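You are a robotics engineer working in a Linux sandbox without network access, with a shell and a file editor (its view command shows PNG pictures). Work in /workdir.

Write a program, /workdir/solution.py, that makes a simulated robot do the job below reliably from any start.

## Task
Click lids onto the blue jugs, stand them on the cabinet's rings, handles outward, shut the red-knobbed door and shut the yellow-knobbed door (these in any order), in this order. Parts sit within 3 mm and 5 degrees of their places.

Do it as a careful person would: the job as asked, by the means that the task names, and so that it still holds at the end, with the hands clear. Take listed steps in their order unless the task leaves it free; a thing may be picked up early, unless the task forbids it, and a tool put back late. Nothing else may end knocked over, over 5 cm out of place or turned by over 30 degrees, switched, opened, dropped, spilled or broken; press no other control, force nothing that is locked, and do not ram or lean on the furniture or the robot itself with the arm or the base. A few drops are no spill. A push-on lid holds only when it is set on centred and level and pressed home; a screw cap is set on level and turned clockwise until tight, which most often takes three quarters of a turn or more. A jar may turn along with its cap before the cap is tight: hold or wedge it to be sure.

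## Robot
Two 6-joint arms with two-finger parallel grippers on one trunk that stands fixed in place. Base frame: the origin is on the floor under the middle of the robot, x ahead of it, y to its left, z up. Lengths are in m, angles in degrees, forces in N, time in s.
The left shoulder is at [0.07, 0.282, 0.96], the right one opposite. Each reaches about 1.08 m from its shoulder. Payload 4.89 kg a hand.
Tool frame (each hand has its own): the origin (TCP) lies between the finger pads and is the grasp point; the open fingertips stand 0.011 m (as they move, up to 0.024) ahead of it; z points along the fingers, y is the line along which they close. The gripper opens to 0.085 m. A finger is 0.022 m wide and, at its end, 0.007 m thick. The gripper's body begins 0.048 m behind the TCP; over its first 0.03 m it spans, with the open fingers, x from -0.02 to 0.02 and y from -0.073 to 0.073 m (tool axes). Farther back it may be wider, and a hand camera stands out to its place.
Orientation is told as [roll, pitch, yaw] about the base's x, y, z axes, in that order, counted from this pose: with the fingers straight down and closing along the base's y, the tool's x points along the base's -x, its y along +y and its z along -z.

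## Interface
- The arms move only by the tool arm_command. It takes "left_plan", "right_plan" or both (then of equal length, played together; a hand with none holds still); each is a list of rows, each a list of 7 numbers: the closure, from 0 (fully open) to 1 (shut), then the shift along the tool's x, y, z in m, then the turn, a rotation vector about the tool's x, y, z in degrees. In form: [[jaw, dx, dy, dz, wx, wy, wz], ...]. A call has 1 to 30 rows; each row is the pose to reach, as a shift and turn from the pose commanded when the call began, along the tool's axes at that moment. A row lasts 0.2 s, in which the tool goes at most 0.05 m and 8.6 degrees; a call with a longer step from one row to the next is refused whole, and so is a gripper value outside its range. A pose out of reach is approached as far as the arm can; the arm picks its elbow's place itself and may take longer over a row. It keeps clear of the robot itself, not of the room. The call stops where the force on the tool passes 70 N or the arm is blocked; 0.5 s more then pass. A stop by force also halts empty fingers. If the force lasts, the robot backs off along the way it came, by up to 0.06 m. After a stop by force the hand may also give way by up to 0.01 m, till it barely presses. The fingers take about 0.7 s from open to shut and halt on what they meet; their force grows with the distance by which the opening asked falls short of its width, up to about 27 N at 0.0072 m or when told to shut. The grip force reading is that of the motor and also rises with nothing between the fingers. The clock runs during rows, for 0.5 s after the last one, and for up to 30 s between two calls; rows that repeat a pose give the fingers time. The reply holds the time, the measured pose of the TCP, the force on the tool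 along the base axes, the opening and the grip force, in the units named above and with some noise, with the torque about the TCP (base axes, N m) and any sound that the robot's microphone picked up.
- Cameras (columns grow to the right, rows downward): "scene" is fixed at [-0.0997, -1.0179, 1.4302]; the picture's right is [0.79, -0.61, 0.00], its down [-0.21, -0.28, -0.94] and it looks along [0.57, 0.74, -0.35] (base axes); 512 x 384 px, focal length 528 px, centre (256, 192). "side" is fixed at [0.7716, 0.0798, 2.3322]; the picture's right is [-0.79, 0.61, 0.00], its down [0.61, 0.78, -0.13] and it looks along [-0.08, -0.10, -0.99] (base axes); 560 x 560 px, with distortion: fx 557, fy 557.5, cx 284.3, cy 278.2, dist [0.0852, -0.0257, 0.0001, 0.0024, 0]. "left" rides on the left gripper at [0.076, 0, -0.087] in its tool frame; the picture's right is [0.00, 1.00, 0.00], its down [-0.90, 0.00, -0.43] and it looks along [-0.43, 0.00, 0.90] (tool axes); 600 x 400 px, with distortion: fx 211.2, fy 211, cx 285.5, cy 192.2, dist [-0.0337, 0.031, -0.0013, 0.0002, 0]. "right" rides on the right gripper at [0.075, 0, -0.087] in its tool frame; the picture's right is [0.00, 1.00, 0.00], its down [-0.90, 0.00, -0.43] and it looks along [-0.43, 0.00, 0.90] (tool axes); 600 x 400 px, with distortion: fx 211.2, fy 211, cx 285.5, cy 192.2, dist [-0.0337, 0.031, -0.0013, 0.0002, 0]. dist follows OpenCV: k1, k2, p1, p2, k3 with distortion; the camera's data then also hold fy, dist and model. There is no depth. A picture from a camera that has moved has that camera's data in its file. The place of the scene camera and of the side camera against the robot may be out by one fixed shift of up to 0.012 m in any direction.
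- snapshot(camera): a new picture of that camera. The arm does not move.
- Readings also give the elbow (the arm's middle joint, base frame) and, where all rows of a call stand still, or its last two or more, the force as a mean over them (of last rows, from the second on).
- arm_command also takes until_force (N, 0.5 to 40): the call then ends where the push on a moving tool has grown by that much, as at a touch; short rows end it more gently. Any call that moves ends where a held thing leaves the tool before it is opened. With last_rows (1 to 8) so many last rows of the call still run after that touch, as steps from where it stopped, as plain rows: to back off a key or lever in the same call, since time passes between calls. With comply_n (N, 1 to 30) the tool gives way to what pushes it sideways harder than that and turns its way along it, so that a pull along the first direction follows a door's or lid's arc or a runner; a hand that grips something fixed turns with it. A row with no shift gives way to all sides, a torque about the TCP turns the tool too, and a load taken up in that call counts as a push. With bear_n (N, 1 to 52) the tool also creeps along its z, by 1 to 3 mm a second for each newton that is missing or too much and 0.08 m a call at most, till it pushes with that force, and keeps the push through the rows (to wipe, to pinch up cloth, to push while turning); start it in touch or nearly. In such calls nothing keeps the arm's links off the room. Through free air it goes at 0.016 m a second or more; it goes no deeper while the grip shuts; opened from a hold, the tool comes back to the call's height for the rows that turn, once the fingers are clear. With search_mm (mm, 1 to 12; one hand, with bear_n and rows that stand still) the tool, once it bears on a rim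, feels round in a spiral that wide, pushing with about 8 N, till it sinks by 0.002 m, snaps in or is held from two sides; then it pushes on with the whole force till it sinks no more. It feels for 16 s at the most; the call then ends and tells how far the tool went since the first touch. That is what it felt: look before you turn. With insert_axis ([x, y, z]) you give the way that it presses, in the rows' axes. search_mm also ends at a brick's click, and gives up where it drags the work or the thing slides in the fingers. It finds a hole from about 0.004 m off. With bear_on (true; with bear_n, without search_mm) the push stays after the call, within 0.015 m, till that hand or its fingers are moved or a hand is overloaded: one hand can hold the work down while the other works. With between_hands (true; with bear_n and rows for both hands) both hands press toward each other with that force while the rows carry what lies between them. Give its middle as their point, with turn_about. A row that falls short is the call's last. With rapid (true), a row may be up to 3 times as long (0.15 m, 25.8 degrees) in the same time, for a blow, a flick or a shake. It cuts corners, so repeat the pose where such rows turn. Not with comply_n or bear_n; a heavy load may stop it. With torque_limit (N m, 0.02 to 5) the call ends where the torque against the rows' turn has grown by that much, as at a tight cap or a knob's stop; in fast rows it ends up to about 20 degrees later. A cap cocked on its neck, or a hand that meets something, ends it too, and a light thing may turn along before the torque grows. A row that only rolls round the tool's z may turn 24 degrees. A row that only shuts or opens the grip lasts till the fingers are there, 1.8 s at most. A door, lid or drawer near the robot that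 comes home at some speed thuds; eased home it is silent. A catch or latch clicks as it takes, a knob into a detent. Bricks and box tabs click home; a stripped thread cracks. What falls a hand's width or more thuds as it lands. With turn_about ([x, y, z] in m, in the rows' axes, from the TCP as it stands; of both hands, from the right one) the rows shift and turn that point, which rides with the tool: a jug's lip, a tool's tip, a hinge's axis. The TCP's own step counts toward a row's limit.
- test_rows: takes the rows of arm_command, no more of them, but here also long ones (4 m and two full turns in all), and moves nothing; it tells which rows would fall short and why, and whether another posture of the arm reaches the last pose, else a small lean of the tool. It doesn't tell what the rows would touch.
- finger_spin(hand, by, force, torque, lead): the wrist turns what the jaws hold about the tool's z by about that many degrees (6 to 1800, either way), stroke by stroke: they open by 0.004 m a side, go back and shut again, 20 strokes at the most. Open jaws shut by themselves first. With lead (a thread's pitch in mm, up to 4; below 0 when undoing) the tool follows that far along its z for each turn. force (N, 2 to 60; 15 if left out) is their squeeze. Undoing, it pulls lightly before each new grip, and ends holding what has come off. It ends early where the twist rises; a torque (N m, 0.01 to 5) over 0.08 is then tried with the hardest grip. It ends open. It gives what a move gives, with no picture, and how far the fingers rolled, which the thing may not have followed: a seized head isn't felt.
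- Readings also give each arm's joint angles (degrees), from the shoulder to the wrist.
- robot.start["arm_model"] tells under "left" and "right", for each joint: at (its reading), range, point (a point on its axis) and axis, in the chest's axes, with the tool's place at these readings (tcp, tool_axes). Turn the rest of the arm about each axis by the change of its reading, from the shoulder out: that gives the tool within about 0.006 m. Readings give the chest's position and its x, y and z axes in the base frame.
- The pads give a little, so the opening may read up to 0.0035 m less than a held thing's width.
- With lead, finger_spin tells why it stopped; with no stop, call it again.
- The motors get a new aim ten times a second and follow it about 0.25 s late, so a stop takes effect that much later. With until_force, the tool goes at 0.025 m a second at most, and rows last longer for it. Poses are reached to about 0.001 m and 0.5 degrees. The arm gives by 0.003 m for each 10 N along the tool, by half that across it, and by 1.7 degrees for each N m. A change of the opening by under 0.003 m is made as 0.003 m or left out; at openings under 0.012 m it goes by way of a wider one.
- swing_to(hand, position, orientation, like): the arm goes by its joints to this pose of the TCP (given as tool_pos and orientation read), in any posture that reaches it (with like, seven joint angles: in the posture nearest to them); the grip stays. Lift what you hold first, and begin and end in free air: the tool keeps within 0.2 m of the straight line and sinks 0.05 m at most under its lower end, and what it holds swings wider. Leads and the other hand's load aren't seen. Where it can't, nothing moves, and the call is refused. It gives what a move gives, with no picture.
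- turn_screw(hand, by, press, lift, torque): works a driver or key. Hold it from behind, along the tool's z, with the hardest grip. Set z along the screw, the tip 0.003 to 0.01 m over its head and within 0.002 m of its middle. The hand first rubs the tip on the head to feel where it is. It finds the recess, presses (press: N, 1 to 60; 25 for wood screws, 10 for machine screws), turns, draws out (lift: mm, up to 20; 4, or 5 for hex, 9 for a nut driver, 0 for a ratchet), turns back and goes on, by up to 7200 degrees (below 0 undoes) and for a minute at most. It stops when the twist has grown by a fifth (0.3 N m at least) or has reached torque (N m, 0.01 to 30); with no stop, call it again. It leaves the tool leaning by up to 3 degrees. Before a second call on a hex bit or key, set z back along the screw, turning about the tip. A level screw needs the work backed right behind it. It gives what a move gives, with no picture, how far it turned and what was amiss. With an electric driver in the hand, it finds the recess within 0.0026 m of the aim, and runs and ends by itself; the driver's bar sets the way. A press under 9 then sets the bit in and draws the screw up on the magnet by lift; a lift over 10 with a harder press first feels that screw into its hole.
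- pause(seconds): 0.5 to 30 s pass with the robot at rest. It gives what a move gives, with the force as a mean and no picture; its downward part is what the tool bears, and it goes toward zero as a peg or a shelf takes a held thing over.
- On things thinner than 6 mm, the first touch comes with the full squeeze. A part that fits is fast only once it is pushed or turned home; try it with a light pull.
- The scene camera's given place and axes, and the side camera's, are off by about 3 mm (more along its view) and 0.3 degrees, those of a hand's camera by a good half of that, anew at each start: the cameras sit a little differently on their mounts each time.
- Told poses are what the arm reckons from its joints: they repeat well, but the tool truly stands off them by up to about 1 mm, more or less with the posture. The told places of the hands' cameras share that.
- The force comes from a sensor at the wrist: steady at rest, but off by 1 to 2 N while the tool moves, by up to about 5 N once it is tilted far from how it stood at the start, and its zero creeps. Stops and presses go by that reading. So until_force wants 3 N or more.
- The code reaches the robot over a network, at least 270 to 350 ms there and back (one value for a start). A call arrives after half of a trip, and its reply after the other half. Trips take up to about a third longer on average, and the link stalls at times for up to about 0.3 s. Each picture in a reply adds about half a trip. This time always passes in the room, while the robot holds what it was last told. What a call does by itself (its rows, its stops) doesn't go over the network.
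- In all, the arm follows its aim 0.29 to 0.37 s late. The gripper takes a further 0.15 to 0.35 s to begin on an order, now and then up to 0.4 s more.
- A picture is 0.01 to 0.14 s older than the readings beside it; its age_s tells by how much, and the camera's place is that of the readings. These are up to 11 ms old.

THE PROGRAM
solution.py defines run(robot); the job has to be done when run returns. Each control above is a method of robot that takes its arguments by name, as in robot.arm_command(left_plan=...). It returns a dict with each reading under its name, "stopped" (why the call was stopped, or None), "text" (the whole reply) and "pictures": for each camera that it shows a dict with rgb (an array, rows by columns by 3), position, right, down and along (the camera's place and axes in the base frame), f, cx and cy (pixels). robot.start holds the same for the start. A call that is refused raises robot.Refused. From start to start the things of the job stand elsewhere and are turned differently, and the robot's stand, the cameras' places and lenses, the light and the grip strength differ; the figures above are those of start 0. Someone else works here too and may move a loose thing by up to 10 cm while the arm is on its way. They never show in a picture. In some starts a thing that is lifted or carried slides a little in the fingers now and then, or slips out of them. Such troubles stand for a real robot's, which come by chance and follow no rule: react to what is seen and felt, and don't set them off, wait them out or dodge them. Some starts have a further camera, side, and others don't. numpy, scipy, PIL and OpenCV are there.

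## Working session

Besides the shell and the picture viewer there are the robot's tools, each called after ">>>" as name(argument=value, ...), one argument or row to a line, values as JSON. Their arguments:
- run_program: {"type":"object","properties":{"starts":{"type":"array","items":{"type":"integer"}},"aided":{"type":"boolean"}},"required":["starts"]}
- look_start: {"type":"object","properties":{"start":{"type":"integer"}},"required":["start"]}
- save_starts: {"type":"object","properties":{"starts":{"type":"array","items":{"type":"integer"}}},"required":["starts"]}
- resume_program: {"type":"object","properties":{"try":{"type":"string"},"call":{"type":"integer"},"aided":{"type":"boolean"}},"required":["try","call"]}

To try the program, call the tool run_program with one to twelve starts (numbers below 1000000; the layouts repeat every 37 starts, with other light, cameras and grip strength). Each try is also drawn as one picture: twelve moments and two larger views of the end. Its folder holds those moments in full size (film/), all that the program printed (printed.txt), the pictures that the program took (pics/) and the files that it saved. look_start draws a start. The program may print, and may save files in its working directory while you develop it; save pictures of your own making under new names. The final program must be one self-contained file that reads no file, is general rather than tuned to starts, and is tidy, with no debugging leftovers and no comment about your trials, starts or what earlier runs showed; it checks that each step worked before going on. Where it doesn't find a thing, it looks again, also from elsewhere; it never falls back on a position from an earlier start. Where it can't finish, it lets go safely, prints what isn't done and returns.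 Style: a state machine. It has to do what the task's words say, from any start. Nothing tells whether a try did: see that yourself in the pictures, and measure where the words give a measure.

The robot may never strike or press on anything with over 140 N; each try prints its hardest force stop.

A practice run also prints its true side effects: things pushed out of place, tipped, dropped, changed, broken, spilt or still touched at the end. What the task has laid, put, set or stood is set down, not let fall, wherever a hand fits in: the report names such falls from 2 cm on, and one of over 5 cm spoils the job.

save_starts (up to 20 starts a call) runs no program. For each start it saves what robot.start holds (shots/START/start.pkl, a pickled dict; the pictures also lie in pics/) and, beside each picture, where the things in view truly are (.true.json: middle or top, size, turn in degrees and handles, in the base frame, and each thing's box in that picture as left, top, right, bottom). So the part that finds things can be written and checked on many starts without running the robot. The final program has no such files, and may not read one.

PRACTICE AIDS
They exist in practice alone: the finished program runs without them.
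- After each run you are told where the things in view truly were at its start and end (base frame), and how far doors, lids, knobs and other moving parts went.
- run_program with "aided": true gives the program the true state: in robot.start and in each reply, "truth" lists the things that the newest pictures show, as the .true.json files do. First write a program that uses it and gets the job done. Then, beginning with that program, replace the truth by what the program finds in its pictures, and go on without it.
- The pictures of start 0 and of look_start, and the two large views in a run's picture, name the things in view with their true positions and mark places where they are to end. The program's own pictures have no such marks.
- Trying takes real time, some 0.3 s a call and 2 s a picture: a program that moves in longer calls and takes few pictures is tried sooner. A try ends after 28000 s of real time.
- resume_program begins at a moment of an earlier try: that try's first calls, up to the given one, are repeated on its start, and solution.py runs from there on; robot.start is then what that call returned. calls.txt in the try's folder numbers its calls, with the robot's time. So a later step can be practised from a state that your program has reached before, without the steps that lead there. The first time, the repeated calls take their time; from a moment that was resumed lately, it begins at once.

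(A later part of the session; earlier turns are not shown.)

>>> run_program(
  starts=[222,223,225,228,230,233,238,239,248,252,254,257],
  aided=true,
)

```text
start 222: the program ran to its end; ended at 1167 s after 366 calls; force stops 0; side effects: none; picture: runs/025_start222/film.png
truly, at the start (base frame, m): small blue jug middle [0.615, 0.367, 0.796], turned -101.0 degrees; small blue jug middle [0.433, 0.279, 0.796], turned -65.0 degrees; small blue jug middle [1.103, -0.334, 0.744], turned 49.0 degrees; blue lid middle [0.574, 0.093, 0.745], turned -75.0 degrees; blue lid middle [0.663, 0.005, 0.745], turned -35.0 degrees; blue lid middle [0.751, -0.083, 0.745], turned 5.0 degrees; red-knobbed door middle [0.526, 0.186, 0.851], turned to 112.0 degrees (shut 0.0, open 120.0); yellow-knobbed door middle [0.843, -0.131, 0.851], turned to 112.0 degrees (shut 0.0, open 120.0); jug cabinet middle [0.8, 0.142, 0.849], turned -45.0 degrees
truly, at the end (base frame, m): small blue jug middle [0.613, 0.367, 0.796], turned -101.0 degrees; small blue jug middle [0.433, 0.28, 0.796], turned -65.0 degrees; small blue jug middle [1.129, -0.287, 0.744], turned -84.0 degrees; blue lid middle [0.538, 0.256, 0.745], turned 78.0 degrees; blue lid middle [0.63, 0.363, 0.873], turned -70.0 degrees; blue lid middle [0.449, 0.288, 0.873], turned 10.0 degrees; red-knobbed door middle [0.526, 0.185, 0.851], turned to 111.8 degrees (shut 0.0, open 120.0); yellow-knobbed door middle [0.843, -0.131, 0.851], turned to 112.0 degrees (shut 0.0, open 120.0)
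truly, parts that move: red-knobbed door turns from 0 (shut) to 120 (open) degrees: 112 at the start, 111.8 to 112 on the way, 111.8 at the end; yellow-knobbed door turns from 0 (shut) to 120 (open) degrees: 112 at the start, 112 to 112 on the way, 112 at the end; left glass door turns from 0 (shut) to 95 (open) degrees: 0 at the start, 0 to 0 on the way, 0 at the end; teal gift box left front ear turns from 90 (shut) to 0 (open) degrees: 0 at the start, 0 to 0 on the way, 0 at the end; teal gift box left outer wall turns from 90 (shut) to 0 (open) degrees: 0 at the start, 0 to 0 on the way, 0 at the end; teal gift box left wall top turns from 90 (shut) to 0 (open) degrees: 0 at the start, 0 to 0 on the way, 0 at the end; teal gift box left inner wall turns from 90 (shut) to 0 (open) degrees: 0 at the start, 0 to 0 on the way, 0 at the end; teal gift box front wall turns from 90 (shut) to 0 (open) degrees: 0 at the start, 0 to 0 on the way, 0 at the end
carry: forced drop
Not done: 1 of 3 jugs without a lid.
Not done: 3 of 3 jugs not on a ring.
Not done: the red-knobbed door is not shut.
Not done: the yellow-knobbed door is not shut.

start 223: the program ran to its end; ended at 996 s after 405 calls; force stops 0; side effects: none; picture: runs/025_start223/film.png
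truly, at the start (base frame, m): small blue jug middle [0.616, 0.329, 0.796], turned -151.0 degrees; small blue jug middle [0.487, 0.227, 0.796], turned 12.0 degrees; small blue jug middle [1.085, -0.301, 0.796], turned 131.0 degrees; blue lid middle [0.61, -0.013, 0.745], turned -75.0 degrees; blue lid middle [0.698, -0.101, 0.745], turned -35.0 degrees; blue lid middle [0.786, -0.189, 0.745], turned 5.0 degrees; red-knobbed door middle [0.562, 0.08, 0.851], turned to 112.0 degrees (shut 0.0, open 120.0); yellow-knobbed door middle [0.879, -0.237, 0.851], turned to 112.0 degrees (shut 0.0, open 120.0)
truly, at the end (base frame, m): small blue jug middle [0.755, 0.114, 0.806], turned -45.0 degrees; small blue jug middle [0.914, -0.044, 0.806], turned -44.0 degrees; small blue jug middle [0.834, 0.035, 0.806], turned -46.0 degrees; blue lid middle [0.927, -0.031, 0.883], turned -126.0 degrees; blue lid middle [0.768, 0.127, 0.883], turned 76.0 degrees; blue lid middle [0.846, 0.048, 0.883], turned -102.0 degrees; red-knobbed door middle [0.711, 0.04, 0.851], turned to 0.0 degrees (shut 0.0, open 120.0); yellow-knobbed door middle [0.839, -0.088, 0.851], turned to -0.0 degrees (shut 0.0, open 120.0)
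truly, parts that move: red-knobbed door turns from 0 (shut) to 120 (open) degrees: 112 at the start, 0 to 112.9 on the way, 0 at the end; yellow-knobbed door turns from 0 (shut) to 120 (open) degrees: 112 at the start, 0 to 112.1 on the way, -0 at the end; teal gift box left front ear turns from 90 (shut) to 0 (open) degrees: 0 at the start, 0 to 0 on the way, 0 at the end; teal gift box left outer wall turns from 90 (shut) to 0 (open) degrees: 0 at the start, 0 to 0 on the way, 0 at the end; teal gift box left wall top turns from 90 (shut) to 0 (open) degrees: 0 at the start, 0 to 0 on the way, 0 at the end; teal gift box left inner wall turns from 90 (shut) to 0 (open) degrees: 0 at the start, 0 to 0 on the way, 0 at the end; teal gift box front wall turns from 90 (shut) to 0 (open) degrees: 0 at the start, 0 to 0 on the way, 0 at the end; teal gift box right front ear turns from 90 (shut) to 0 (open) degrees: 0 at the start, 0 to 0 on the way, 0 at the end
carry: forced drop

start 225: the program ran to its end; ended at 1444 s after 529 calls; force stops 0; side effects: none; picture: runs/025_start225/film.png
truly, at the start (base frame, m): small blue jug middle [0.683, 0.379, 0.796], turned -104.0 degrees; small blue jug middle [0.48, 0.23, 0.796], turned 160.0 degrees; small blue jug middle [1.071, -0.245, 0.796], turned -146.0 degrees; blue lid middle [0.645, 0.093, 0.745], turned -75.0 degrees; blue lid middle [0.733, 0.005, 0.745], turned -35.0 degrees; blue lid middle [0.793, -0.12, 0.745], turned -119.0 degrees; red-knobbed door middle [0.597, 0.186, 0.851], turned to 112.0 degrees (shut 0.0, open 120.0); yellow-knobbed door middle [0.914, -0.131, 0.851], turned to 112.0 degrees (shut 0.0, open 120.0)
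truly, at the end (base frame, m): small blue jug middle [0.79, 0.22, 0.806], turned -44.0 degrees; small blue jug middle [0.95, 0.062, 0.806], turned -44.0 degrees; small blue jug middle [0.87, 0.141, 0.806], turned -44.0 degrees; blue lid middle [0.962, 0.075, 0.883], turned 166.0 degrees; blue lid middle [0.803, 0.232, 0.883], turned 30.0 degrees; blue lid middle [0.882, 0.154, 0.883], turned -97.0 degrees; red-knobbed door middle [0.746, 0.146, 0.851], turned to 0.0 degrees (shut 0.0, open 120.0); yellow-knobbed door middle [0.874, 0.018, 0.851], turned to -0.0 degrees (shut 0.0, open 120.0)
truly, parts that move: red-knobbed door turns from 0 (shut) to 120 (open) degrees: 112 at the start, 0 to 112 on the way, 0 at the end; yellow-knobbed door turns from 0 (shut) to 120 (open) degrees: 112 at the start, 0 to 117.8 on the way, -0 at the end; teal gift box left front ear turns from 90 (shut) to 0 (open) degrees: 0 at the start, 0 to 0 on the way, 0 at the end; teal gift box left outer wall turns from 90 (shut) to 0 (open) degrees: 0 at the start, 0 to 0 on the way, 0 at the end; teal gift box left wall top turns from 90 (shut) to 0 (open) degrees: 0 at the start, 0 to 0 on the way, 0 at the end; teal gift box left inner wall turns from 90 (shut) to 0 (open) degrees: 0 at the start, 0 to 0 on the way, 0 at the end; teal gift box front wall turns from 90 (shut) to 0 (open) degrees: 0 at the start, 0 to 0 on the way, 0 at the end; teal gift box right front ear turns from 90 (shut) to 0 (open) degrees: 0 at the start, 0 to 0 on the way, 0 at the end
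take: the fingers met something on their way in
choose: no move is left that would help
carry: forced drop

start 228: the program ran to its end; ended at 1044 s after 402 calls; force stops 0; side effects: none; picture: runs/025_start228/film.png
truly, at the start (base frame, m): small blue jug middle [0.51, 0.302, 0.796], turned 177.0 degrees; small blue jug middle [0.398, 0.102, 0.796], turned -65.0 degrees; small blue jug middle [0.972, -0.385, 0.796], turned -160.0 degrees; blue lid middle [0.539, -0.083, 0.745], turned -75.0 degrees; blue lid middle [0.627, -0.172, 0.745], turned -35.0 degrees; blue lid middle [0.716, -0.26, 0.745], turned 5.0 degrees; red-knobbed door middle [0.491, 0.009, 0.851], turned to 112.0 degrees (shut 0.0, open 120.0); yellow-knobbed door middle [0.808, -0.308, 0.851], turned to 112.0 degrees (shut 0.0, open 120.0)
truly, at the end (base frame, m): small blue jug middle [0.684, 0.044, 0.806], turned -45.0 degrees; small blue jug middle [0.764, -0.036, 0.806], turned -43.0 degrees; small blue jug middle [0.843, -0.115, 0.806], turned -45.0 degrees; blue lid middle [0.776, -0.023, 0.883], turned -49.0 degrees; blue lid middle [0.855, -0.102, 0.883], turned 65.0 degrees; blue lid middle [0.696, 0.056, 0.883], turned 148.0 degrees; red-knobbed door middle [0.64, -0.031, 0.851], turned to 0.0 degrees (shut 0.0, open 120.0); yellow-knobbed door middle [0.768, -0.159, 0.851], turned to -0.0 degrees (shut 0.0, open 120.0)
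truly, parts that move: red-knobbed door turns from 0 (shut) to 120 (open) degrees: 112 at the start, 0 to 112 on the way, 0 at the end; yellow-knobbed door turns from 0 (shut) to 120 (open) degrees: 112 at the start, 0 to 112 on the way, -0 at the end; left glass door turns from 0 (shut) to 95 (open) degrees: 0 at the start, 0 to 0 on the way, 0 at the end; teal gift box left front ear turns from 90 (shut) to 0 (open) degrees: 0 at the start, 0 to 0 on the way, 0 at the end; teal gift box left outer wall turns from 90 (shut) to 0 (open) degrees: 0 at the start, 0 to 0 on the way, 0 at the end; teal gift box left wall top turns from 90 (shut) to 0 (open) degrees: 0 at the start, 0 to 0 on the way, 0 at the end; teal gift box left inner wall turns from 90 (shut) to 0 (open) degrees: 0 at the start, 0 to 0 on the way, 0 at the end; teal gift box front wall turns from 90 (shut) to 0 (open) degrees: 0 at the start, 0 to 0 on the way, 0 at the end
carry: forced drop

start 230: the program ran to its end; ended at 1390 s after 516 calls; force stops 0; side effects: none; picture: runs/025_start230/film.png
truly, at the start (base frame, m): small blue jug middle [0.612, 0.291, 0.796], turned 55.0 degrees; small blue jug middle [0.439, 0.259, 0.796], turned -132.0 degrees; small blue jug middle [1.055, -0.272, 0.796], turned -48.0 degrees; blue lid middle [0.645, 0.093, 0.745], turned -75.0 degrees; blue lid middle [0.733, 0.005, 0.745], turned -35.0 degrees; blue lid middle [0.809, -0.09, 0.745], turned -130.0 degrees; red-knobbed door middle [0.597, 0.186, 0.851], turned to 112.0 degrees (shut 0.0, open 120.0); yellow-knobbed door middle [0.914, -0.131, 0.851], turned to 112.0 degrees (shut 0.0, open 120.0); jug cabinet middle [0.871, 0.143, 0.849], turned -45.0 degrees
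truly, at the end (base frame, m): small blue jug middle [0.797, 0.412, 0.756], turned -150.0 degrees; small blue jug middle [0.79, 0.22, 0.806], turned -45.0 degrees; small blue jug middle [0.87, 0.141, 0.806], turned -45.0 degrees; blue lid middle [0.802, 0.233, 0.883], turned 16.0 degrees; blue lid middle [0.761, 0.482, 0.754], turned 17.0 degrees; blue lid middle [0.883, 0.153, 0.883], turned -94.0 degrees; red-knobbed door middle [0.597, 0.186, 0.851], turned to 112.0 degrees (shut 0.0, open 120.0); yellow-knobbed door middle [0.914, -0.131, 0.851], turned to 112.0 degrees (shut 0.0, open 120.0)
truly, parts that move: red-knobbed door turns from 0 (shut) to 120 (open) degrees: 112 at the start, 112 to 112 on the way, 112 at the end; yellow-knobbed door turns from 0 (shut) to 120 (open) degrees: 112 at the start, 112 to 112 on the way, 112 at the end; teal gift box left front ear turns from 90 (shut) to 0 (open) degrees: 0 at the start, 0 to 0 on the way, 0 at the end; teal gift box left outer wall turns from 90 (shut) to 0 (open) degrees: 0 at the start, 0 to 0 on the way, 0 at the end; teal gift box left wall top turns from 90 (shut) to 0 (open) degrees: 0 at the start, 0 to 0 on the way, 0 at the end; teal gift box left inner wall turns from 90 (shut) to 0 (open) degrees: 0 at the start, 0 to 0 on the way, 0 at the end
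seat_lid: the lid does not go onto the jug
carry: the lid has slipped out of the fingers
carry: forced drop
survey: a jug nearby has left its place
choose: no move is left that would help
choose: no move is left that would help
Not done: 1 of 3 jugs not on a ring.
Not done: the red-knobbed door is not shut.
Not done: the yellow-knobbed door is not shut.

start 233: the program ran to its end; ended at 1089 s after 411 calls; force stops 0; side effects: none; picture: runs/025_start233/film.png
truly, at the start (base frame, m): small blue jug middle [0.408, 0.456, 0.744], turned -135.0 degrees; small blue jug middle [0.347, 0.156, 0.796], turned 118.0 degrees; small blue jug middle [0.89, -0.326, 0.796], turned -90.0 degrees; blue lid middle [0.523, -0.008, 0.745], turned -48.0 degrees; blue lid middle [0.627, -0.101, 0.745], turned -35.0 degrees; blue lid middle [0.716, -0.189, 0.745], turned 5.0 degrees; red-knobbed door middle [0.491, 0.08, 0.851], turned to 112.0 degrees (shut 0.0, open 120.0); yellow-knobbed door middle [0.808, -0.237, 0.851], turned to 112.0 degrees (shut 0.0, open 120.0); jug cabinet middle [0.765, 0.037, 0.849], turned -45.0 degrees; pine board middle [0.704, -0.025, 0.722], turned -45.0 degrees
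truly, at the end (base frame, m): small blue jug middle [0.844, -0.044, 0.806], turned -46.0 degrees; small blue jug middle [0.684, 0.114, 0.806], turned -46.0 degrees; small blue jug middle [0.764, 0.035, 0.806], turned -44.0 degrees; blue lid middle [0.696, 0.127, 0.883], turned 146.0 degrees; blue lid middle [0.856, -0.031, 0.883], turned -1.0 degrees; blue lid middle [0.776, 0.048, 0.883], turned 56.0 degrees; red-knobbed door middle [0.64, 0.04, 0.851], turned to 0.0 degrees (shut 0.0, open 120.0); yellow-knobbed door middle [0.768, -0.088, 0.851], turned to -0.0 degrees (shut 0.0, open 120.0)
truly, parts that move: red-knobbed door turns from 0 (shut) to 120 (open) degrees: 112 at the start, 0 to 112 on the way, 0 at the end; yellow-knobbed door turns from 0 (shut) to 120 (open) degrees: 112 at the start, 0 to 112 on the way, -0 at the end; left glass door turns from 0 (shut) to 95 (open) degrees: 0 at the start, 0 to 0 on the way, 0 at the end; teal gift box front wall turns from 90 (shut) to 0 (open) degrees: 0 at the start, 0 to 0 on the way, 0 at the end; teal gift box back wall turns from 90 (shut) to 0 (open) degrees: 0 at the start, 0 to 0 on the way, 0 at the end; teal gift box left front ear turns from 90 (shut) to 0 (open) degrees: 0 at the start, 0 to 0 on the way, 0 at the end; teal gift box left outer wall turns from 90 (shut) to 0 (open) degrees: 0 at the start, 0 to 0 on the way, 0 at the end; teal gift box left wall top turns from 90 (shut) to 0 (open) degrees: 0 at the start, 0 to 0 on the way, 0 at the end
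carry: forced drop

start 238: the program ran to its end; ended at 1193 s after 460 calls; force stops 0; side effects: none; picture: runs/025_start238/film.png
truly, at the start (base frame, m): small blue jug middle [0.836, 0.354, 0.796], turned -13.0 degrees; small blue jug middle [0.742, 0.479, 0.744], turned -171.0 degrees; small blue jug middle [0.799, -0.378, 0.796], turned -107.0 degrees; blue lid middle [0.909, 0.197, 0.745], turned 118.0 degrees; blue lid middle [0.672, -0.065, 0.745], turned -80.0 degrees; blue lid middle [0.672, -0.19, 0.745], turned -40.0 degrees; red-knobbed door middle [0.703, 0.159, 0.851], turned to 112.0 degrees (shut 0.0, open 120.0); yellow-knobbed door middle [0.703, -0.289, 0.851], turned to 112.0 degrees (shut 0.0, open 120.0)
truly, at the end (base frame, m): small blue jug middle [0.865, 0.047, 0.806], turned -91.0 degrees; small blue jug middle [0.865, -0.066, 0.806], turned -90.0 degrees; small blue jug middle [0.865, -0.177, 0.806], turned -90.0 degrees; blue lid middle [0.883, 0.047, 0.883], turned 100.0 degrees; blue lid middle [0.883, -0.177, 0.883], turned -73.0 degrees; blue lid middle [0.882, -0.066, 0.883], turned -20.0 degrees; red-knobbed door middle [0.781, 0.025, 0.851], turned to 0.0 degrees (shut 0.0, open 120.0); yellow-knobbed door middle [0.781, -0.156, 0.851], turned to -0.0 degrees (shut 0.0, open 120.0)
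truly, parts that move: red-knobbed door turns from 0 (shut) to 120 (open) degrees: 112 at the start, 0 to 112 on the way, 0 at the end; yellow-knobbed door turns from 0 (shut) to 120 (open) degrees: 112 at the start, 0 to 112.4 on the way, -0 at the end; left glass door turns from 0 (shut) to 95 (open) degrees: 0 at the start, 0 to 0 on the way, 0 at the end; teal gift box front wall turns from 90 (shut) to 0 (open) degrees: 0 at the start, 0 to 0 on the way, 0 at the end; teal gift box left front ear turns from 90 (shut) to 0 (open) degrees: 0 at the start, 0 to 0 on the way, 0 at the end; teal gift box right front ear turns from 90 (shut) to 0 (open) degrees: 0 at the start, 0 to 0 on the way, 0 at the end; teal gift box left outer wall turns from 90 (shut) to 0 (open) degrees: 0 at the start, 0 to 0 on the way, 0 at the end; kitchen scale tare button slides from 0 (shut) to 2 (open) mm: -0 at the start, -0 to -0 on the way, -0 at the end
carry: forced drop
choose: no move is left that would help

start 239: the program ran to its end; ended at 1335 s after 498 calls; force stops 0; side effects: none; picture: runs/025_start239/film.png
truly, at the start (base frame, m): small blue jug middle [0.558, 0.32, 0.796], turned 151.0 degrees; small blue jug middle [0.412, 0.192, 0.796], turned 86.0 degrees; small blue jug middle [0.965, -0.375, 0.796], turned -169.0 degrees; blue lid middle [0.645, 0.216, 0.745], turned 48.0 degrees; blue lid middle [0.698, -0.101, 0.745], turned -35.0 degrees; blue lid middle [0.767, -0.211, 0.745], turned 68.0 degrees; red-knobbed door middle [0.562, 0.079, 0.851], turned to 112.0 degrees (shut 0.0, open 120.0); yellow-knobbed door middle [0.879, -0.237, 0.851], turned to 112.0 degrees (shut 0.0, open 120.0); jug cabinet middle [0.835,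 0.036, 0.849], turned -45.0 degrees; pine board middle [0.774, -0.025, 0.722], turned -45.0 degrees
truly, at the end (base frame, m): small blue jug middle [0.755, 0.114, 0.806], turned -45.0 degrees; small blue jug middle [0.834, 0.036, 0.806], turned -45.0 degrees; small blue jug middle [1.093, -0.452, 0.744], turned 24.0 degrees; blue lid middle [0.847, 0.048, 0.883], turned -130.0 degrees; blue lid middle [0.767, 0.127, 0.883], turned 135.0 degrees; blue lid middle [1.096, -0.53, 0.756], turned 12.0 degrees; red-knobbed door middle [0.562, 0.079, 0.851], turned to 112.0 degrees (shut 0.0, open 120.0); yellow-knobbed door middle [0.879, -0.237, 0.851], turned to 112.0 degrees (shut 0.0, open 120.0)
truly, parts that move: red-knobbed door turns from 0 (shut) to 120 (open) degrees: 112 at the start, 112 to 112 on the way, 112 at the end; yellow-knobbed door turns from 0 (shut) to 120 (open) degrees: 112 at the start, 112 to 112 on the way, 112 at the end; left glass door turns from 0 (shut) to 95 (open) degrees: 0 at the start, 0 to 0 on the way, 0 at the end; teal gift box right front ear turns from 90 (shut) to 0 (open) degrees: 0 at the start, 0 to 0 on the way, 0 at the end; teal gift box right outer wall turns from 90 (shut) to 0 (open) degrees: 0 at the start, 0 to 0 on the way, 0 at the end; teal gift box front wall turns from 90 (shut) to 0 (open) degrees: 0 at the start, 0 to 0 on the way, 0 at the end; teal gift box right wall top turns from 90 (shut) to 0 (open) degrees: 0 at the start, 0 to 0 on the way, 0 at the end; teal gift box right inner wall turns from 90 (shut) to 0 (open) degrees: 0 at the start, 0 to 0 on the way, 0 at the end
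choose: no move is left that would help
carry: forced drop
take: the fingers met something on their way in
take: the fingers met something on their way in
take: the fingers met something on their way in
take: the fingers met something on their way in
Not done: 1 of 3 jugs not on a ring.
Not done: the red-knobbed door is not shut.
Not done: the yellow-knobbed door is not shut.

start 248: the program ran to its end; ended at 1299 s after 494 calls; force stops 0; side effects: none; picture: runs/025_start248/film.png
truly, at the start (base frame, m): small blue jug middle [0.87, 0.317, 0.796], turned -85.0 degrees; small blue jug middle [0.707, 0.346, 0.796], turned -21.0 degrees; small blue jug middle [0.76, -0.384, 0.796], turned -126.0 degrees; blue lid middle [0.672, 0.06, 0.745], turned -120.0 degrees; blue lid middle [0.672, -0.065, 0.745], turned -80.0 degrees; blue lid middle [0.672, -0.19, 0.745], turned -40.0 degrees; red-knobbed door middle [0.703, 0.159, 0.851], turned to 112.0 degrees (shut 0.0, open 120.0); yellow-knobbed door middle [0.703, -0.289, 0.851], turned to 112.0 degrees (shut 0.0, open 120.0)
truly, at the end (base frame, m): small blue jug middle [0.877, 0.251, 0.796], turned 150.0 degrees; small blue jug middle [0.865, 0.047, 0.806], turned -92.0 degrees; small blue jug middle [0.626, -0.136, 0.756], turned 148.0 degrees; blue lid middle [0.689, -0.089, 0.769], turned 147.0 degrees; blue lid middle [0.868, 0.236, 0.873], turned 165.0 degrees; blue lid middle [0.883, 0.047, 0.883], turned -111.0 degrees; red-knobbed door middle [0.703, 0.159, 0.851], turned to 112.0 degrees (shut 0.0, open 120.0); yellow-knobbed door middle [0.703, -0.289, 0.851], turned to 112.0 degrees (shut 0.0, open 120.0)
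truly, parts that move: red-knobbed door turns from 0 (shut) to 120 (open) degrees: 112 at the start, 112 to 112 on the way, 112 at the end; yellow-knobbed door turns from 0 (shut) to 120 (open) degrees: 112 at the start, 112 to 112 on the way, 112 at the end; left glass door turns from 0 (shut) to 95 (open) degrees: 0 at the start, 0 to 0 on the way, 0 at the end; teal gift box front wall turns from 90 (shut) to 0 (open) degrees: 0 at the start, 0 to 0 on the way, 0 at the end; teal gift box left front ear turns from 90 (shut) to 0 (open) degrees: 0 at the start, 0 to 0 on the way, 0 at the end; teal gift box right front ear turns from 90 (shut) to 0 (open) degrees: 0 at the start, 0 to 0 on the way, 0 at the end; teal gift box back wall turns from 90 (shut) to 0 (open) degrees: 0 at the start, 0 to 0 on the way, 0 at the end; teal gift box left outer wall turns from 90 (shut) to 0 (open) degrees: 0 at the start, 0 to 0 on the way, 0 at the end
approach: a lid is not where it was
carry: forced drop
take: a jug nearby has left its place
Not done: 2 of 3 jugs not on a ring.
Not done: the red-knobbed door is not shut.
Not done: the yellow-knobbed door is not shut.

start 252: the program ran to its end; ended at 1210 s after 414 calls; force stops 0; side effects: none; picture: runs/025_start252/film.png
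truly, at the start (base frame, m): small blue jug middle [0.525, 0.184, 0.796], turned -135.0 degrees; small blue jug middle [0.368, 0.14, 0.796], turned -128.0 degrees; small blue jug middle [0.914, -0.459, 0.796], turned -40.0 degrees; blue lid middle [0.539, -0.083, 0.745], turned -75.0 degrees; blue lid middle [0.634, -0.159, 0.745], turned -49.0 degrees; blue lid middle [0.716, -0.26, 0.745], turned 5.0 degrees; red-knobbed door middle [0.491, 0.009, 0.851], turned to 112.0 degrees (shut 0.0, open 120.0); yellow-knobbed door middle [0.808, -0.308, 0.851], turned to 112.0 degrees (shut 0.0, open 120.0); jug cabinet middle [0.765, -0.034, 0.849], turned -45.0 degrees; plastic cup middle [0.764, 0.311, 0.76], turned -55.0 degrees
truly, at the end (base frame, m): small blue jug middle [0.763, -0.035, 0.806], turned -46.0 degrees; small blue jug middle [0.685, 0.044, 0.806], turned -45.0 degrees; small blue jug middle [0.915, -0.407, 0.796], turned -44.0 degrees; blue lid middle [0.697, 0.056, 0.883], turned 13.0 degrees; blue lid middle [0.776, -0.023, 0.883], turned 39.0 degrees; blue lid middle [1.024, -0.363, 0.743], turned 139.0 degrees; red-knobbed door middle [0.491, 0.009, 0.851], turned to 112.0 degrees (shut 0.0, open 120.0); yellow-knobbed door middle [0.808, -0.308, 0.851], turned to 112.0 degrees (shut 0.0, open 120.0)
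truly, parts that move: red-knobbed door turns from 0 (shut) to 120 (open) degrees: 112 at the start, 112 to 112 on the way, 112 at the end; yellow-knobbed door turns from 0 (shut) to 120 (open) degrees: 112 at the start, 112 to 112 on the way, 112 at the end; left glass door turns from 0 (shut) to 95 (open) degrees: 0 at the start, 0 to 0 on the way, 0 at the end; teal gift box left front ear turns from 90 (shut) to 0 (open) degrees: 0 at the start, 0 to 0 on the way, 0 at the end; teal gift box left outer wall turns from 90 (shut) to 0 (open) degrees: 0 at the start, 0 to 0 on the way, 0 at the end; teal gift box left wall top turns from 90 (shut) to 0 (open) degrees: 0 at the start, 0 to 0 on the way, 0 at the end; teal gift box left inner wall turns from 90 (shut) to 0 (open) degrees: 0 at the start, 0 to 0 on the way, 0 at the end; teal gift box front wall turns from 90 (shut) to 0 (open) degrees: 0 at the start, 0 to 0 on the way, 0 at the end
carry: forced drop
choose: no move is left that would help
Not done: 1 of 3 jugs without a lid.
Not done: 1 of 3 jugs not on a ring.
Not done: the red-knobbed door is not shut.
Not done: the yellow-knobbed door is not shut.

start 254: the program ran to its end; ended at 1128 s after 385 calls; force stops 0; side effects: blue jug lid on the floor; picture: runs/025_start254/film.png
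truly, at the start (base frame, m): small blue jug middle [0.852, 0.494, 0.775], turned 179.0 degrees; small blue jug middle [0.7, 0.488, 0.744], turned -176.0 degrees; small blue jug middle [0.79, -0.46, 0.796], turned -83.0 degrees; blue lid middle [0.719, 0.054, 0.745], turned -176.0 degrees; blue lid middle [0.672, -0.065, 0.745], turned -80.0 degrees; blue lid middle [0.672, -0.19, 0.745], turned -40.0 degrees; red-knobbed door middle [0.703, 0.159, 0.851], turned to 112.0 degrees (shut 0.0, open 120.0); yellow-knobbed door middle [0.703, -0.289, 0.851], turned to 112.0 degrees (shut 0.0, open 120.0)
truly, at the end (base frame, m): small blue jug middle [0.852, 0.494, 0.775], turned 179.0 degrees; small blue jug middle [0.865, -0.064, 0.806], turned -90.0 degrees; small blue jug middle [0.864, 0.046, 0.806], turned -90.0 degrees; blue lid middle [0.882, -0.064, 0.883], turned 160.0 degrees; blue lid middle [0.882, 0.046, 0.883], turned -98.0 degrees; blue lid middle [-0.541, 0.925, 0.044], turned 144.0 degrees; red-knobbed door middle [0.704, 0.16, 0.851], turned to 112.6 degrees (shut 0.0, open 120.0); yellow-knobbed door middle [0.703, -0.289, 0.851], turned to 112.0 degrees (shut 0.0, open 120.0)
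truly, parts that move: red-knobbed door turns from 0 (shut) to 120 (open) degrees: 112 at the start, 112 to 112.6 on the way, 112.6 at the end; yellow-knobbed door turns from 0 (shut) to 120 (open) degrees: 112 at the start, 112 to 112 on the way, 112 at the end; left glass door turns from 0 (shut) to 95 (open) degrees: 0 at the start, 0 to 0 on the way, 0 at the end; teal gift box front wall turns from 90 (shut) to 0 (open) degrees: 0 at the start, 0 to 0 on the way, 0 at the end; teal gift box right front ear turns from 90 (shut) to 0 (open) degrees: 0 at the start, 0 to 0 on the way, 0 at the end; teal gift box left front ear turns from 90 (shut) to 0 (open) degrees: 0 at the start, 0 to 0 on the way, 0 at the end; teal gift box right outer wall turns from 90 (shut) to 0 (open) degrees: 0 at the start, 0 to 0 on the way, 0 at the end; teal gift box left outer wall turns from 90 (shut) to 0 (open) degrees: 0 at the start, 0 to 0 on the way, 0 at the end
carry: forced drop
choose: no move is left that would help
Not done: 1 of 3 jugs without a lid.
Not done: 1 of 3 jugs not on a ring.
Not done: the red-knobbed door is not shut.
Not done: the yellow-knobbed door is not shut.

start 257: the program ran to its end; ended at 1131 s after 437 calls; force stops 0; side effects: none; picture: runs/025_start257/film.png
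truly, at the start (base frame, m): small blue jug middle [0.517, 0.283, 0.796], turned -148.0 degrees; small blue jug middle [0.313, 0.101, 0.796], turned 62.0 degrees; small blue jug middle [0.966, -0.39, 0.796], turned 68.0 degrees; blue lid middle [0.541, -0.093, 0.745], turned -110.0 degrees; blue lid middle [0.554, 0.124, 0.745], turned -52.0 degrees; blue lid middle [0.617, -0.213, 0.745], turned -81.0 degrees; red-knobbed door middle [0.491, 0.009, 0.851], turned to 112.0 degrees (shut 0.0, open 120.0); yellow-knobbed door middle [0.808, -0.308, 0.851], turned to 112.0 degrees (shut 0.0, open 120.0); jug cabinet middle [0.765, -0.034, 0.849], turned -45.0 degrees; plastic cup middle [0.764, 0.311, 0.76], turned -55.0 degrees; bottle cap middle [0.983, 0.149, 0.918], turned -45.0 degrees
truly, at the end (base frame, m): small blue jug middle [0.683, 0.044, 0.806], turned -47.0 degrees; small blue jug middle [0.842, -0.114, 0.806], turned -45.0 degrees; small blue jug middle [0.764, -0.035, 0.806], turned -45.0 degrees; blue lid middle [0.696, 0.056, 0.883], turned -8.0 degrees; blue lid middle [0.855, -0.102, 0.883], turned -170.0 degrees; blue lid middle [0.776, -0.023, 0.883], turned 158.0 degrees; red-knobbed door middle [0.64, -0.031, 0.851], turned to 0.0 degrees (shut 0.0, open 120.0); yellow-knobbed door middle [0.768, -0.159, 0.851], turned to -0.0 degrees (shut 0.0, open 120.0)
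truly, parts that move: red-knobbed door turns from 0 (shut) to 120 (open) degrees: 112 at the start, 0 to 112 on the way, 0 at the end; yellow-knobbed door turns from 0 (shut) to 120 (open) degrees: 112 at the start, 0 to 112 on the way, -0 at the end; left glass door turns from 0 (shut) to 95 (open) degrees: 0 at the start, 0 to 0 on the way, 0 at the end; kitchen scale tare button slides from 0 (shut) to 2 (open) mm: -0 at the start, -0 to -0 on the way, -0 at the end
carry: forced drop
```

```bash
cd /workdir/dev; for n in 222 230 239 248 252 254 225 238; do echo "== $n"; grep -E "FORCED|TROUBLE|TIME CAP|END|CRASH" /workdir/runs/025_start$n/log.txt | cut -c1-200; done; wc -l s0.txt s1.txt; grep -h FAIL s0.txt s1.txt; grep -c EDGE s0.txt s1.txt
```

```text
== 222
FORCED DROP at [-258.3  -26.5  292.2] tab
TROUBLE carry forced drop
TIME CAP
END {'move': 14, 'trouble': 1, 'refuge': 0, 'seat': 1} real=2631
== 230
TROUBLE seat_lid the lid does not go onto the jug
TROUBLE carry the lid has slipped out of the fingers
FORCED DROP at [-360.3   46.4  234.6] tab
TROUBLE carry forced drop
TROUBLE survey a jug nearby has left its place
TROUBLE choose no move is left that would help
TROUBLE choose no move is left that would help
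TIME CAP
END {'move': 12, 'seat': 1, 'trouble': 6, 'refuge': 0, 'slide': 1, 'stuck': 2} real=2684
== 239
TROUBLE choose no move is left that would help
FORCED DROP at [ 378.3 -148.9  194.1] tab
TROUBLE carry forced drop
TROUBLE take the fingers met something on their way in
TROUBLE take the fingers met something on their way in
TROUBLE take the fingers met something on their way in
TROUBLE take the fingers met something on their way in
TIME CAP
END {'move': 17, 'seat': 1, 'stuck': 2, 'trouble': 6, 'refuge': 0, 'slide': 1} real=2638
== 248
TROUBLE approach a lid is not where it was
FORCED DROP at [112.7 -85.  181.7] tab
TROUBLE carry forced drop
TROUBLE take a jug nearby has left its place
TIME CAP
END {'move': 17, 'trouble': 3, 'refuge': 0, 'seat': 1, 'slide': 1} real=2606
== 252
FORCED DROP at [243.6 -83.7 309. ] tab
TROUBLE carry forced drop
TROUBLE choose no move is left that would help
TIME CAP
END {'move': 10, 'seat': 1, 'trouble': 2, 'refuge': 0, 'slide': 1, 'stuck': 3} real=2632
== 254
FORCED DROP at [-136.5  -80.9  257. ] tab
TROUBLE carry forced drop
TROUBLE choose no move is left that would help
TIME CAP
END {'move': 8, 'seat': 1, 'trouble': 2, 'refuge': 0, 'slide': 1, 'stuck': 1} real=2666
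== 225
TROUBLE take the fingers met something on their way in
TROUBLE choose no move is left that would help
FORCED DROP at [-77.9 -73.8 197.3] tab
TROUBLE carry forced drop
END {'move': 15, 'seat': 1, 'trouble': 3, 'refuge': 0, 'stuck': 2, 'slide': 1} real=2338
== 238
FORCED DROP at [218.4 -25.5 280.1] tab
TROUBLE carry forced drop
TROUBLE choose no move is left that would help
END {'move': 13, 'seat': 1, 'slide': 1, 'trouble': 2, 'refuge': 0, 'stuck': 2, 'open': 1} real=2179
  14 s0.txt
  14 s1.txt
  28 total
3 FAIL 16 1353s C(0.74,0.02,-45) J(-0.39,-0.02) ly(-0.55,-0.05) J(0.41,-0.00) L(-0.29,0.01) | r-LID0 r-LID28 l-rim75>75(-0.56,-0.04,lie) l-rim86>86(-0.55,0.06,lie) l-rim74>74(-0.57,0.03,lie) l-rim74>74(-0.50,0.03,lie) l-rim74>74(-0.48,0.06,lie) l-rim80>80(-0.48,0.10,lie) l-rim88>88(-0.55,0.10,lie) l-rim88>88(-0.45,0.08,lie) l-rim86>86(-0.48,-0.02,lie) l-rim86>86(-0.50,-0.11,lie) l-rim74>74(-0.53,-0.13,lie) l-rim74>74(-0.53,-0.07,lie) l-rim74>74(-0.58,-0.06,lie) l-rim74>74(-0.62,-0.07,lie)
s0.txt:0
s1.txt:0
```

```bash
cd /workdir/dev; pkill -f synth.py; cut -c1-260 s0.txt s1.txt | awk '{print $1,$2,$3,$4,$5,$6,$7,$8,$9}' | sort -n | head -30; for n in 222 248 ; do echo "== $n"; grep -A200 FORCED /workdir/runs/025_start$n/log.txt | grep -E "APPROACH|TROUBLE|stock|^     (Jug|Lid)|choose" | cut -c1-180 | head -50; done
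```

```text
0 OK 8 23s C(0.74,0.02,-45) J(-0.35,-0.02) J(-0.29,0.07) J(0.30,0.03) |
1 OK 9 22s C(0.74,0.02,-45) ly(-0.53,0.01) J(-0.35,0.06) J(0.40,-0.08) |
2 OK 10 34s C(0.78,-0.02,-45) J(-0.32,0.06) ly(-0.55,-0.10) J(0.39,-0.12) |
3 FAIL 16 1353s C(0.74,0.02,-45) J(-0.39,-0.02) ly(-0.55,-0.05) J(0.41,-0.00) L(-0.29,0.01)
4 OK 11 113s C(0.79,-0.06,-90) J(-0.37,-0.12) J(-0.39,0.13) ly(0.53,-0.01) |
5 OK 9 199s C(0.78,-0.09,-45) J(-0.41,-0.08) J(0.39,-0.11) J(0.35,0.07) L(-0.28,0.07)
6 OK 11 285s C(0.78,0.05,-45) J(-0.40,-0.07) ly(-0.54,0.12) J(0.41,-0.12) |
7 OK 10 209s C(0.74,0.09,-45) J(-0.36,0.03) ly(-0.53,0.07) J(0.40,-0.10) |
8 OK 11 168s C(0.81,0.02,-45) J(-0.44,-0.10) J(-0.34,-0.04) J(0.31,-0.04) |
9 OK 11 236s C(0.79,-0.06,-90) J(-0.41,-0.15) J(-0.27,0.00) ly(0.55,0.10) |
10 OK 11 177s C(0.78,0.05,-45) J(-0.41,0.11) J(-0.27,-0.04) J(0.43,-0.13) |
11 OK 10 119s C(0.74,0.02,-45) ly(-0.53,-0.09) J(-0.27,0.13) J(0.26,-0.02) |
12 OK 11 383s C(0.74,0.02,-45) J(-0.35,-0.09) ly(-0.56,0.04) J(0.42,-0.06) |
13 OK 10 159s C(0.74,0.02,-45) J(-0.39,0.04) ly(-0.56,0.02) J(0.30,0.11) |
14 OK 8 271s C(0.78,-0.02,-45) J(-0.35,0.10) J(-0.44,-0.01) J(0.34,-0.03) |
15 OK 10 95s C(0.78,0.05,-45) ly(-0.53,0.01) J(-0.31,-0.07) J(0.40,-0.09) |
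16 OK 11 398s C(0.79,-0.07,-90) J(-0.33,-0.06) J(-0.38,0.11) ly(0.55,-0.04) |
17 OK 8 93s C(0.74,-0.13,-45) J(-0.27,0.12) J(-0.32,0.02) J(0.40,-0.07) |
18 OK 9 131s C(0.74,0.02,-45) J(-0.35,0.09) J(-0.35,-0.08) J(0.27,0.07) |
19 OK 12 185s C(0.71,-0.02,-45) J(-0.30,-0.02) ly(-0.54,-0.07) ly(0.55,-0.10) |
20 OK 9 97s C(0.74,0.09,-45) J(-0.39,-0.02) J(-0.27,0.09) J(0.39,0.02) |
21 OK 9 66s C(0.71,-0.09,-45) ly(-0.53,0.18) J(-0.40,-0.03) J(0.35,-0.03) |
22 OK 10 164s C(0.79,-0.07,-90) J(-0.35,0.01) J(0.28,0.07) J(0.41,-0.05) |
23 OK 9 24s C(0.74,0.02,-45) J(-0.41,0.10) J(0.38,-0.13) J(0.33,0.06) |
24 OK 10 130s C(0.78,0.05,-45) J(-0.37,-0.05) J(-0.38,0.10) J(0.36,-0.01) |
25 OK 10 31s C(0.74,0.02,-45) ly(-0.55,0.08) J(-0.39,-0.02) J(0.41,-0.14) |
26 OK 10 91s C(0.78,-0.02,-45) ly(-0.54,-0.09) J(-0.40,0.04) J(0.33,0.04) |
27 OK 10 23s C(0.78,-0.02,-45) ly(-0.55,0.06) J(-0.35,-0.15) J(0.30,-0.01) |
29 OK 10 28s C(0.78,0.05,-45) J(-0.41,-0.00) J(-0.30,0.06) J(0.42,-0.16) |
== 222
TROUBLE carry forced drop
  stock from 8 views; doors {'red': 110.36398828520574, 'yellow': 109.85640369879462} cabinet [744.9  87.  719.6] -44.8 [([0.614, 0.216, 0.722], 111.8), ([0.874, -0.043, 0.722], 11
     Jug [-350.   -67.3    0. ] kept None False  err [ 0.2 -0.4 -2.9] [ 0.3 -0.8 -2.4] dyaw -0 tilt 0/0
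     Jug [-275.2  116.1    0. ] kept None False  err [-0.8 -0.3 -2.9] [-1.3 -0.3 -2.4] dyaw -0 tilt 0/0
     Jug [476.8 -46.1  24.9]  None False DOUBT err [ 1.4 -0.9 -3.2] [-0.2 -2.4 -0.8] dyaw 4 tilt 86/88
     Lid [ 124.3 -117.1    0. ] kept    err [-0.6 -0.7 -2.4]  dyaw 1 tilt 0/0
     Lid [  -0.7 -117.3    0. ] kept    err [-1.4 -0.7 -2.4]  dyaw -4 tilt 0/0
  stock from 10 views; doors {'red': 110.36398828520574, 'yellow': 109.85640369879462} cabinet [744.9  87.  719.6] -44.8 [([0.614, 0.216, 0.722], 111.8), ([0.874, -0.043, 0.722], 1
     Jug [-350.   -67.3    0. ] kept None False  err [ 0.2 -0.4 -2.9] [ 0.3 -0.8 -2.4] dyaw -0 tilt 0/0
     Jug [-275.2  116.1    0. ] kept None False  err [-0.8 -0.2 -2.9] [-1.4 -0.3 -2.4] dyaw -0 tilt 0/0
     Jug [476.9 -46.   23.9]  None False DOUBT err [ 1.8 -0.6 -3.7] [ 0.8 -2.1 -1.6] dyaw 3 tilt 86/87
     Lid [ 124.3 -117.1    0. ] kept    err [-0.6 -0.7 -2.4]  dyaw 1 tilt 0/0
     Lid [  -0.7 -117.3    0. ] kept    err [-1.4 -0.7 -2.4]  dyaw -4 tilt 0/0
  stock from 18 views; doors {'red': 110.28513367125655, 'yellow': 109.82921110043242} cabinet [744.9  87.  719.6] -44.8 [([0.614, 0.216, 0.722], 111.8), ([0.874, -0.043, 0.722], 1
     Jug [-349.9  -67.3    0. ] kept None False  err [ 0.3 -0.5 -2.9] [ 0.5 -1.  -2.4] dyaw -0 tilt 0/0
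     Jug [-274.2  116.5    0. ] kept None False  err [ 0.3 -0.6 -2.9] [-0.2 -0.3 -2.4] dyaw -0 tilt 0/0
     Jug [476.8 -45.7  23.8] kept None False  err [ 1.8 -0.4 -4. ] [ 0.5 -2.  -1.6] dyaw 4 tilt 86/88
     Lid [   0.4 -116.9    0. ] kept    err [-0.2 -1.1 -2.4]  dyaw -4 tilt 0/0
     Lid [ 125.8 -117.     0. ] kept    err [ 0.6 -1.7 -2.4]  dyaw 1 tilt 0/0
     Lid [-265.1  -25.9    0. ]    DOUBT err [ 0.7 -0.4 -2.4]  dyaw 12 tilt 180/0
  stock from 20 views; doors {'red': 110.28513367125655, 'yellow': 109.82921110043242} cabinet [744.9  87.  719.6] -44.8 [([0.614, 0.216, 0.722], 111.8), ([0.874, -0.043, 0.722], 1
     Jug [-349.9  -67.6    0. ] kept None False  err [ 0.1 -0.7 -2.9] [ 0.2 -1.1 -2.4] dyaw -0 tilt 0/0
     Jug [-274.   116.3    0. ] kept None False  err [ 0.2 -0.9 -2.9] [-0.4 -0.9 -2.4] dyaw -0 tilt 0/0
     Jug [476.8 -45.6  23.7] kept None False  err [ 1.8 -0.4 -4.1] [ 0.5 -2.  -1.6] dyaw 3 tilt 86/88
     Lid [   0.1 -116.5    0. ] kept    err [-0.2 -0.7 -2.4]  dyaw -4 tilt 0/0
     Lid [ 125.8 -117.     0. ] kept    err [ 0.6 -1.7 -2.4]  dyaw 1 tilt 0/0
     Lid [-265.3  -26.5    0. ]     err [ 0.2 -0.7 -2.4]  dyaw -51 tilt 180/0
 choose #108 t=406 real=1514 
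APPROACH #108 t=406 real=1525 right Lid tab 0>0 (0.13,-0.12)>(-0.35,-0.07)  c7.2
 choose #141 t=509 real=1629 
APPROACH #141 t=509 real=1655 left Lid tab 15>15 (0.00,-0.12)>(-0.27,0.12)  c6.2
 choose #177 t=599 real=1755 
APPROACH #177 t=599 real=1811 right Jug flat 38>41 (0.48,-0.05)>(0.48,-0.04) lie c5.9
 choose #200 t=662 real=1854 
APPROACH #200 t=662 real=1899 right Jug flat 24>24 (0.48,-0.04)>(0.51,0.00) lie c5.7
 choose #218 t=713 real=1940 
APPROACH #218 t=713 real=1981 right Jug flat 34>35 (0.52,0.00)>(0.52,0.01) lie c4.9
 choose #236 t=766 real=2021 
APPROACH #236 t=766 real=2075 right Jug rim 85>85 (0.52,0.01)>(0.52,-0.03) lie c4.7
 choose #255 t=820 real=2115 
APPROACH #255 t=820 real=2152 right Jug rim 84>85 (0.52,-0.03)>(0.57,0.01) lie c4.8
 choose #274 t=876 real=2194 
APPROACH #274 t=876 real=2238 right Jug rim 86>86 (0.57,0.01)>(0.59,-0.04) lie c4.7
 choose #291 t=928 real=2278 
APPROACH #291 t=928 real=2307 right Jug rim 87>88 (0.59,-0.04)>(0.61,-0.06) lie c4.7
 choose #310 t=982 real=2352 
APPROACH #310 t=982 real=2397 right Jug rim 73>74 (0.61,-0.06)>(0.67,-0.01) lie c4.9
 choose #329 t=1040 real=2441 
APPROACH #329 t=1040 real=2477 right Jug rim 62>63 (0.67,-0.00)>(0.61,-0.02) lie c5.1
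== 248
TROUBLE carry forced drop
  stock from 8 views; doors {'red': 110.53612595755784, 'yellow': 109.7378244363038} cabinet [788.1 -65.7 723.1] -90.0 [([0.787, 0.118, 0.722], 112.0), ([0.787, -0.249, 0.722], 112
     Jug [-384.2   99.1    0. ] kept 15.061335462767119 True  err [-0.4 -0.3  0.6] [-0.8 -0.3  1.1] dyaw -0 tilt 0/0
     Jug [  65.9 -104.5   35.5]  -19.461148142548637 True DOUBT err [0.6 0.  1.4] [0.7 0.2 1.1] dyaw -1 tilt 81/81
     Jug [-21.7 104.5   9.5]  -30.0 True  err [-0.9 -0.3  0.1] [-0.9  0.4  0.6] dyaw -0 tilt 0/0
  stock from 10 views; doors {'red': 110.53612595755784, 'yellow': 109.7378244363038} cabinet [788.1 -65.7 723.1] -90.0 [([0.787, 0.118, 0.722], 112.0), ([0.787, -0.249, 0.722], 11
     Jug [-384.2   99.1    0. ] kept 15.061335462767119 True  err [-0.4 -0.3  0.6] [-0.8 -0.3  1.1] dyaw -0 tilt 0/0
     Jug [  65.4 -104.5   35.1]  -19.461148142548637 True DOUBT err [0.4 0.6 0.9] [ 0.6  0.5 -0. ] dyaw -1 tilt 81/81
     Jug [-22.6 105.4   9.5]  -15.0 True  err [-0.   0.5  0.1] [-0.1  1.2  0.6] dyaw -0 tilt 0/0
 choose #266 t=673 real=1570 
APPROACH #266 t=673 real=1571 right Jug shelve 65>65 (-0.02,0.11)>(-0.11,0.09)  c2.7
TROUBLE take a jug nearby has left its place
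  stock from 8 views; doors {'red': 110.4723567115489, 'yellow': 109.90986204515735} cabinet [788.1 -65.7 723.1] -90.0 [([0.787, 0.118, 0.722], 112.0), ([0.787, -0.249, 0.722], 112
     Jug [-113.8  -90.8    0. ] kept -15.0 True  err [-1.5  0.2  0.6] [-1.2 -0.6  1.1] dyaw 1 tilt 0/0
     Jug [-384.    98.8    0. ] kept 15.061335462767119 True  err [-0.7 -0.5  0.6] [-1.1 -0.5  1.1] dyaw -1 tilt 0/0
     Jug [ 136.6 -199.5   37.4]  -19.461148142548637 True DOUBT err [-1.  -0.1  1.8] [-2.1 -0.5  1.4] dyaw -1 tilt 86/86
  stock from 10 views; doors {'red': 110.4723567115489, 'yellow': 109.90986204515735} cabinet [788.1 -65.7 723.1] -90.0 [([0.787, 0.118, 0.722], 112.0), ([0.787, -0.249, 0.722], 11
     Jug [-384.    98.8    0. ] kept 15.061335462767119 True  err [-0.7 -0.5  0.6] [-1.1 -0.5  1.1] dyaw -1 tilt 0/0
     Jug [-114.1  -89.9    0. ] kept -15.0 True  err [-0.6  0.6  0.6] [-0.3  0.1  1.1] dyaw 1 tilt 0/0
     Jug [ 136.3 -197.6   33.8]  -19.461148142548637 True DOUBT err [ 0.5  0.5 -0.7] [-0.9  0.3 -0.5] dyaw 1 tilt 86/86
 choose #314 t=840 real=1991 
APPROACH #314 t=840 real=1992 right Jug shelve 65>65 (-0.11,-0.09)>(-0.11,0.09)  c3.1
 choose #342 t=922 real=2075 
APPROACH #342 t=922 real=2102 left Jug shelve 65>65 (-0.38,0.10)>(-0.11,-0.08)  c5.5
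 choose #367 t=990 real=2160 
APPROACH #367 t=990 real=2192 left Jug tab 0>0 (-0.11,-0.08)>(-0.11,-0.08)  c5.0
 choose #388 t=1040 real=2233 
APPROACH #388 t=1040 real=2273 left Jug tab 0>0 (-0.11,-0.09)>(-0.11,-0.08)  c5.1
 choose #405 t=1084 real=2310 
APPROACH #405 t=1084 real=2337 left Jug tab 0>0 (-0.11,-0.09)>(-0.11,-0.08)  c5.9
 choose #424 t=1134 real=2380 
APPROACH #424 t=1134 real=2425 left Jug tab 0>0 (-0.11,-0.09)>(-0.30,0.08)  c5.9
 choose #445 t=1192 real=2479 
APPROACH #445 t=1192 real=2491 left Jug shelve 65>65 (-0.30,0.08)>(-0.30,0.08)  c5.4
 choose #466 t=1233 real=2529 
APPROACH #466 t=1233 real=2539 left Jug tab 0>0 (-0.30,0.08)>(-0.30,0.08)  c5.4
 choose #487 t=1280 real=2582 
APPROACH #487 t=1280 real=2594 left Jug tab 0>0 (-0.30,0.08)>(-0.30,0.08)  c5.4
```

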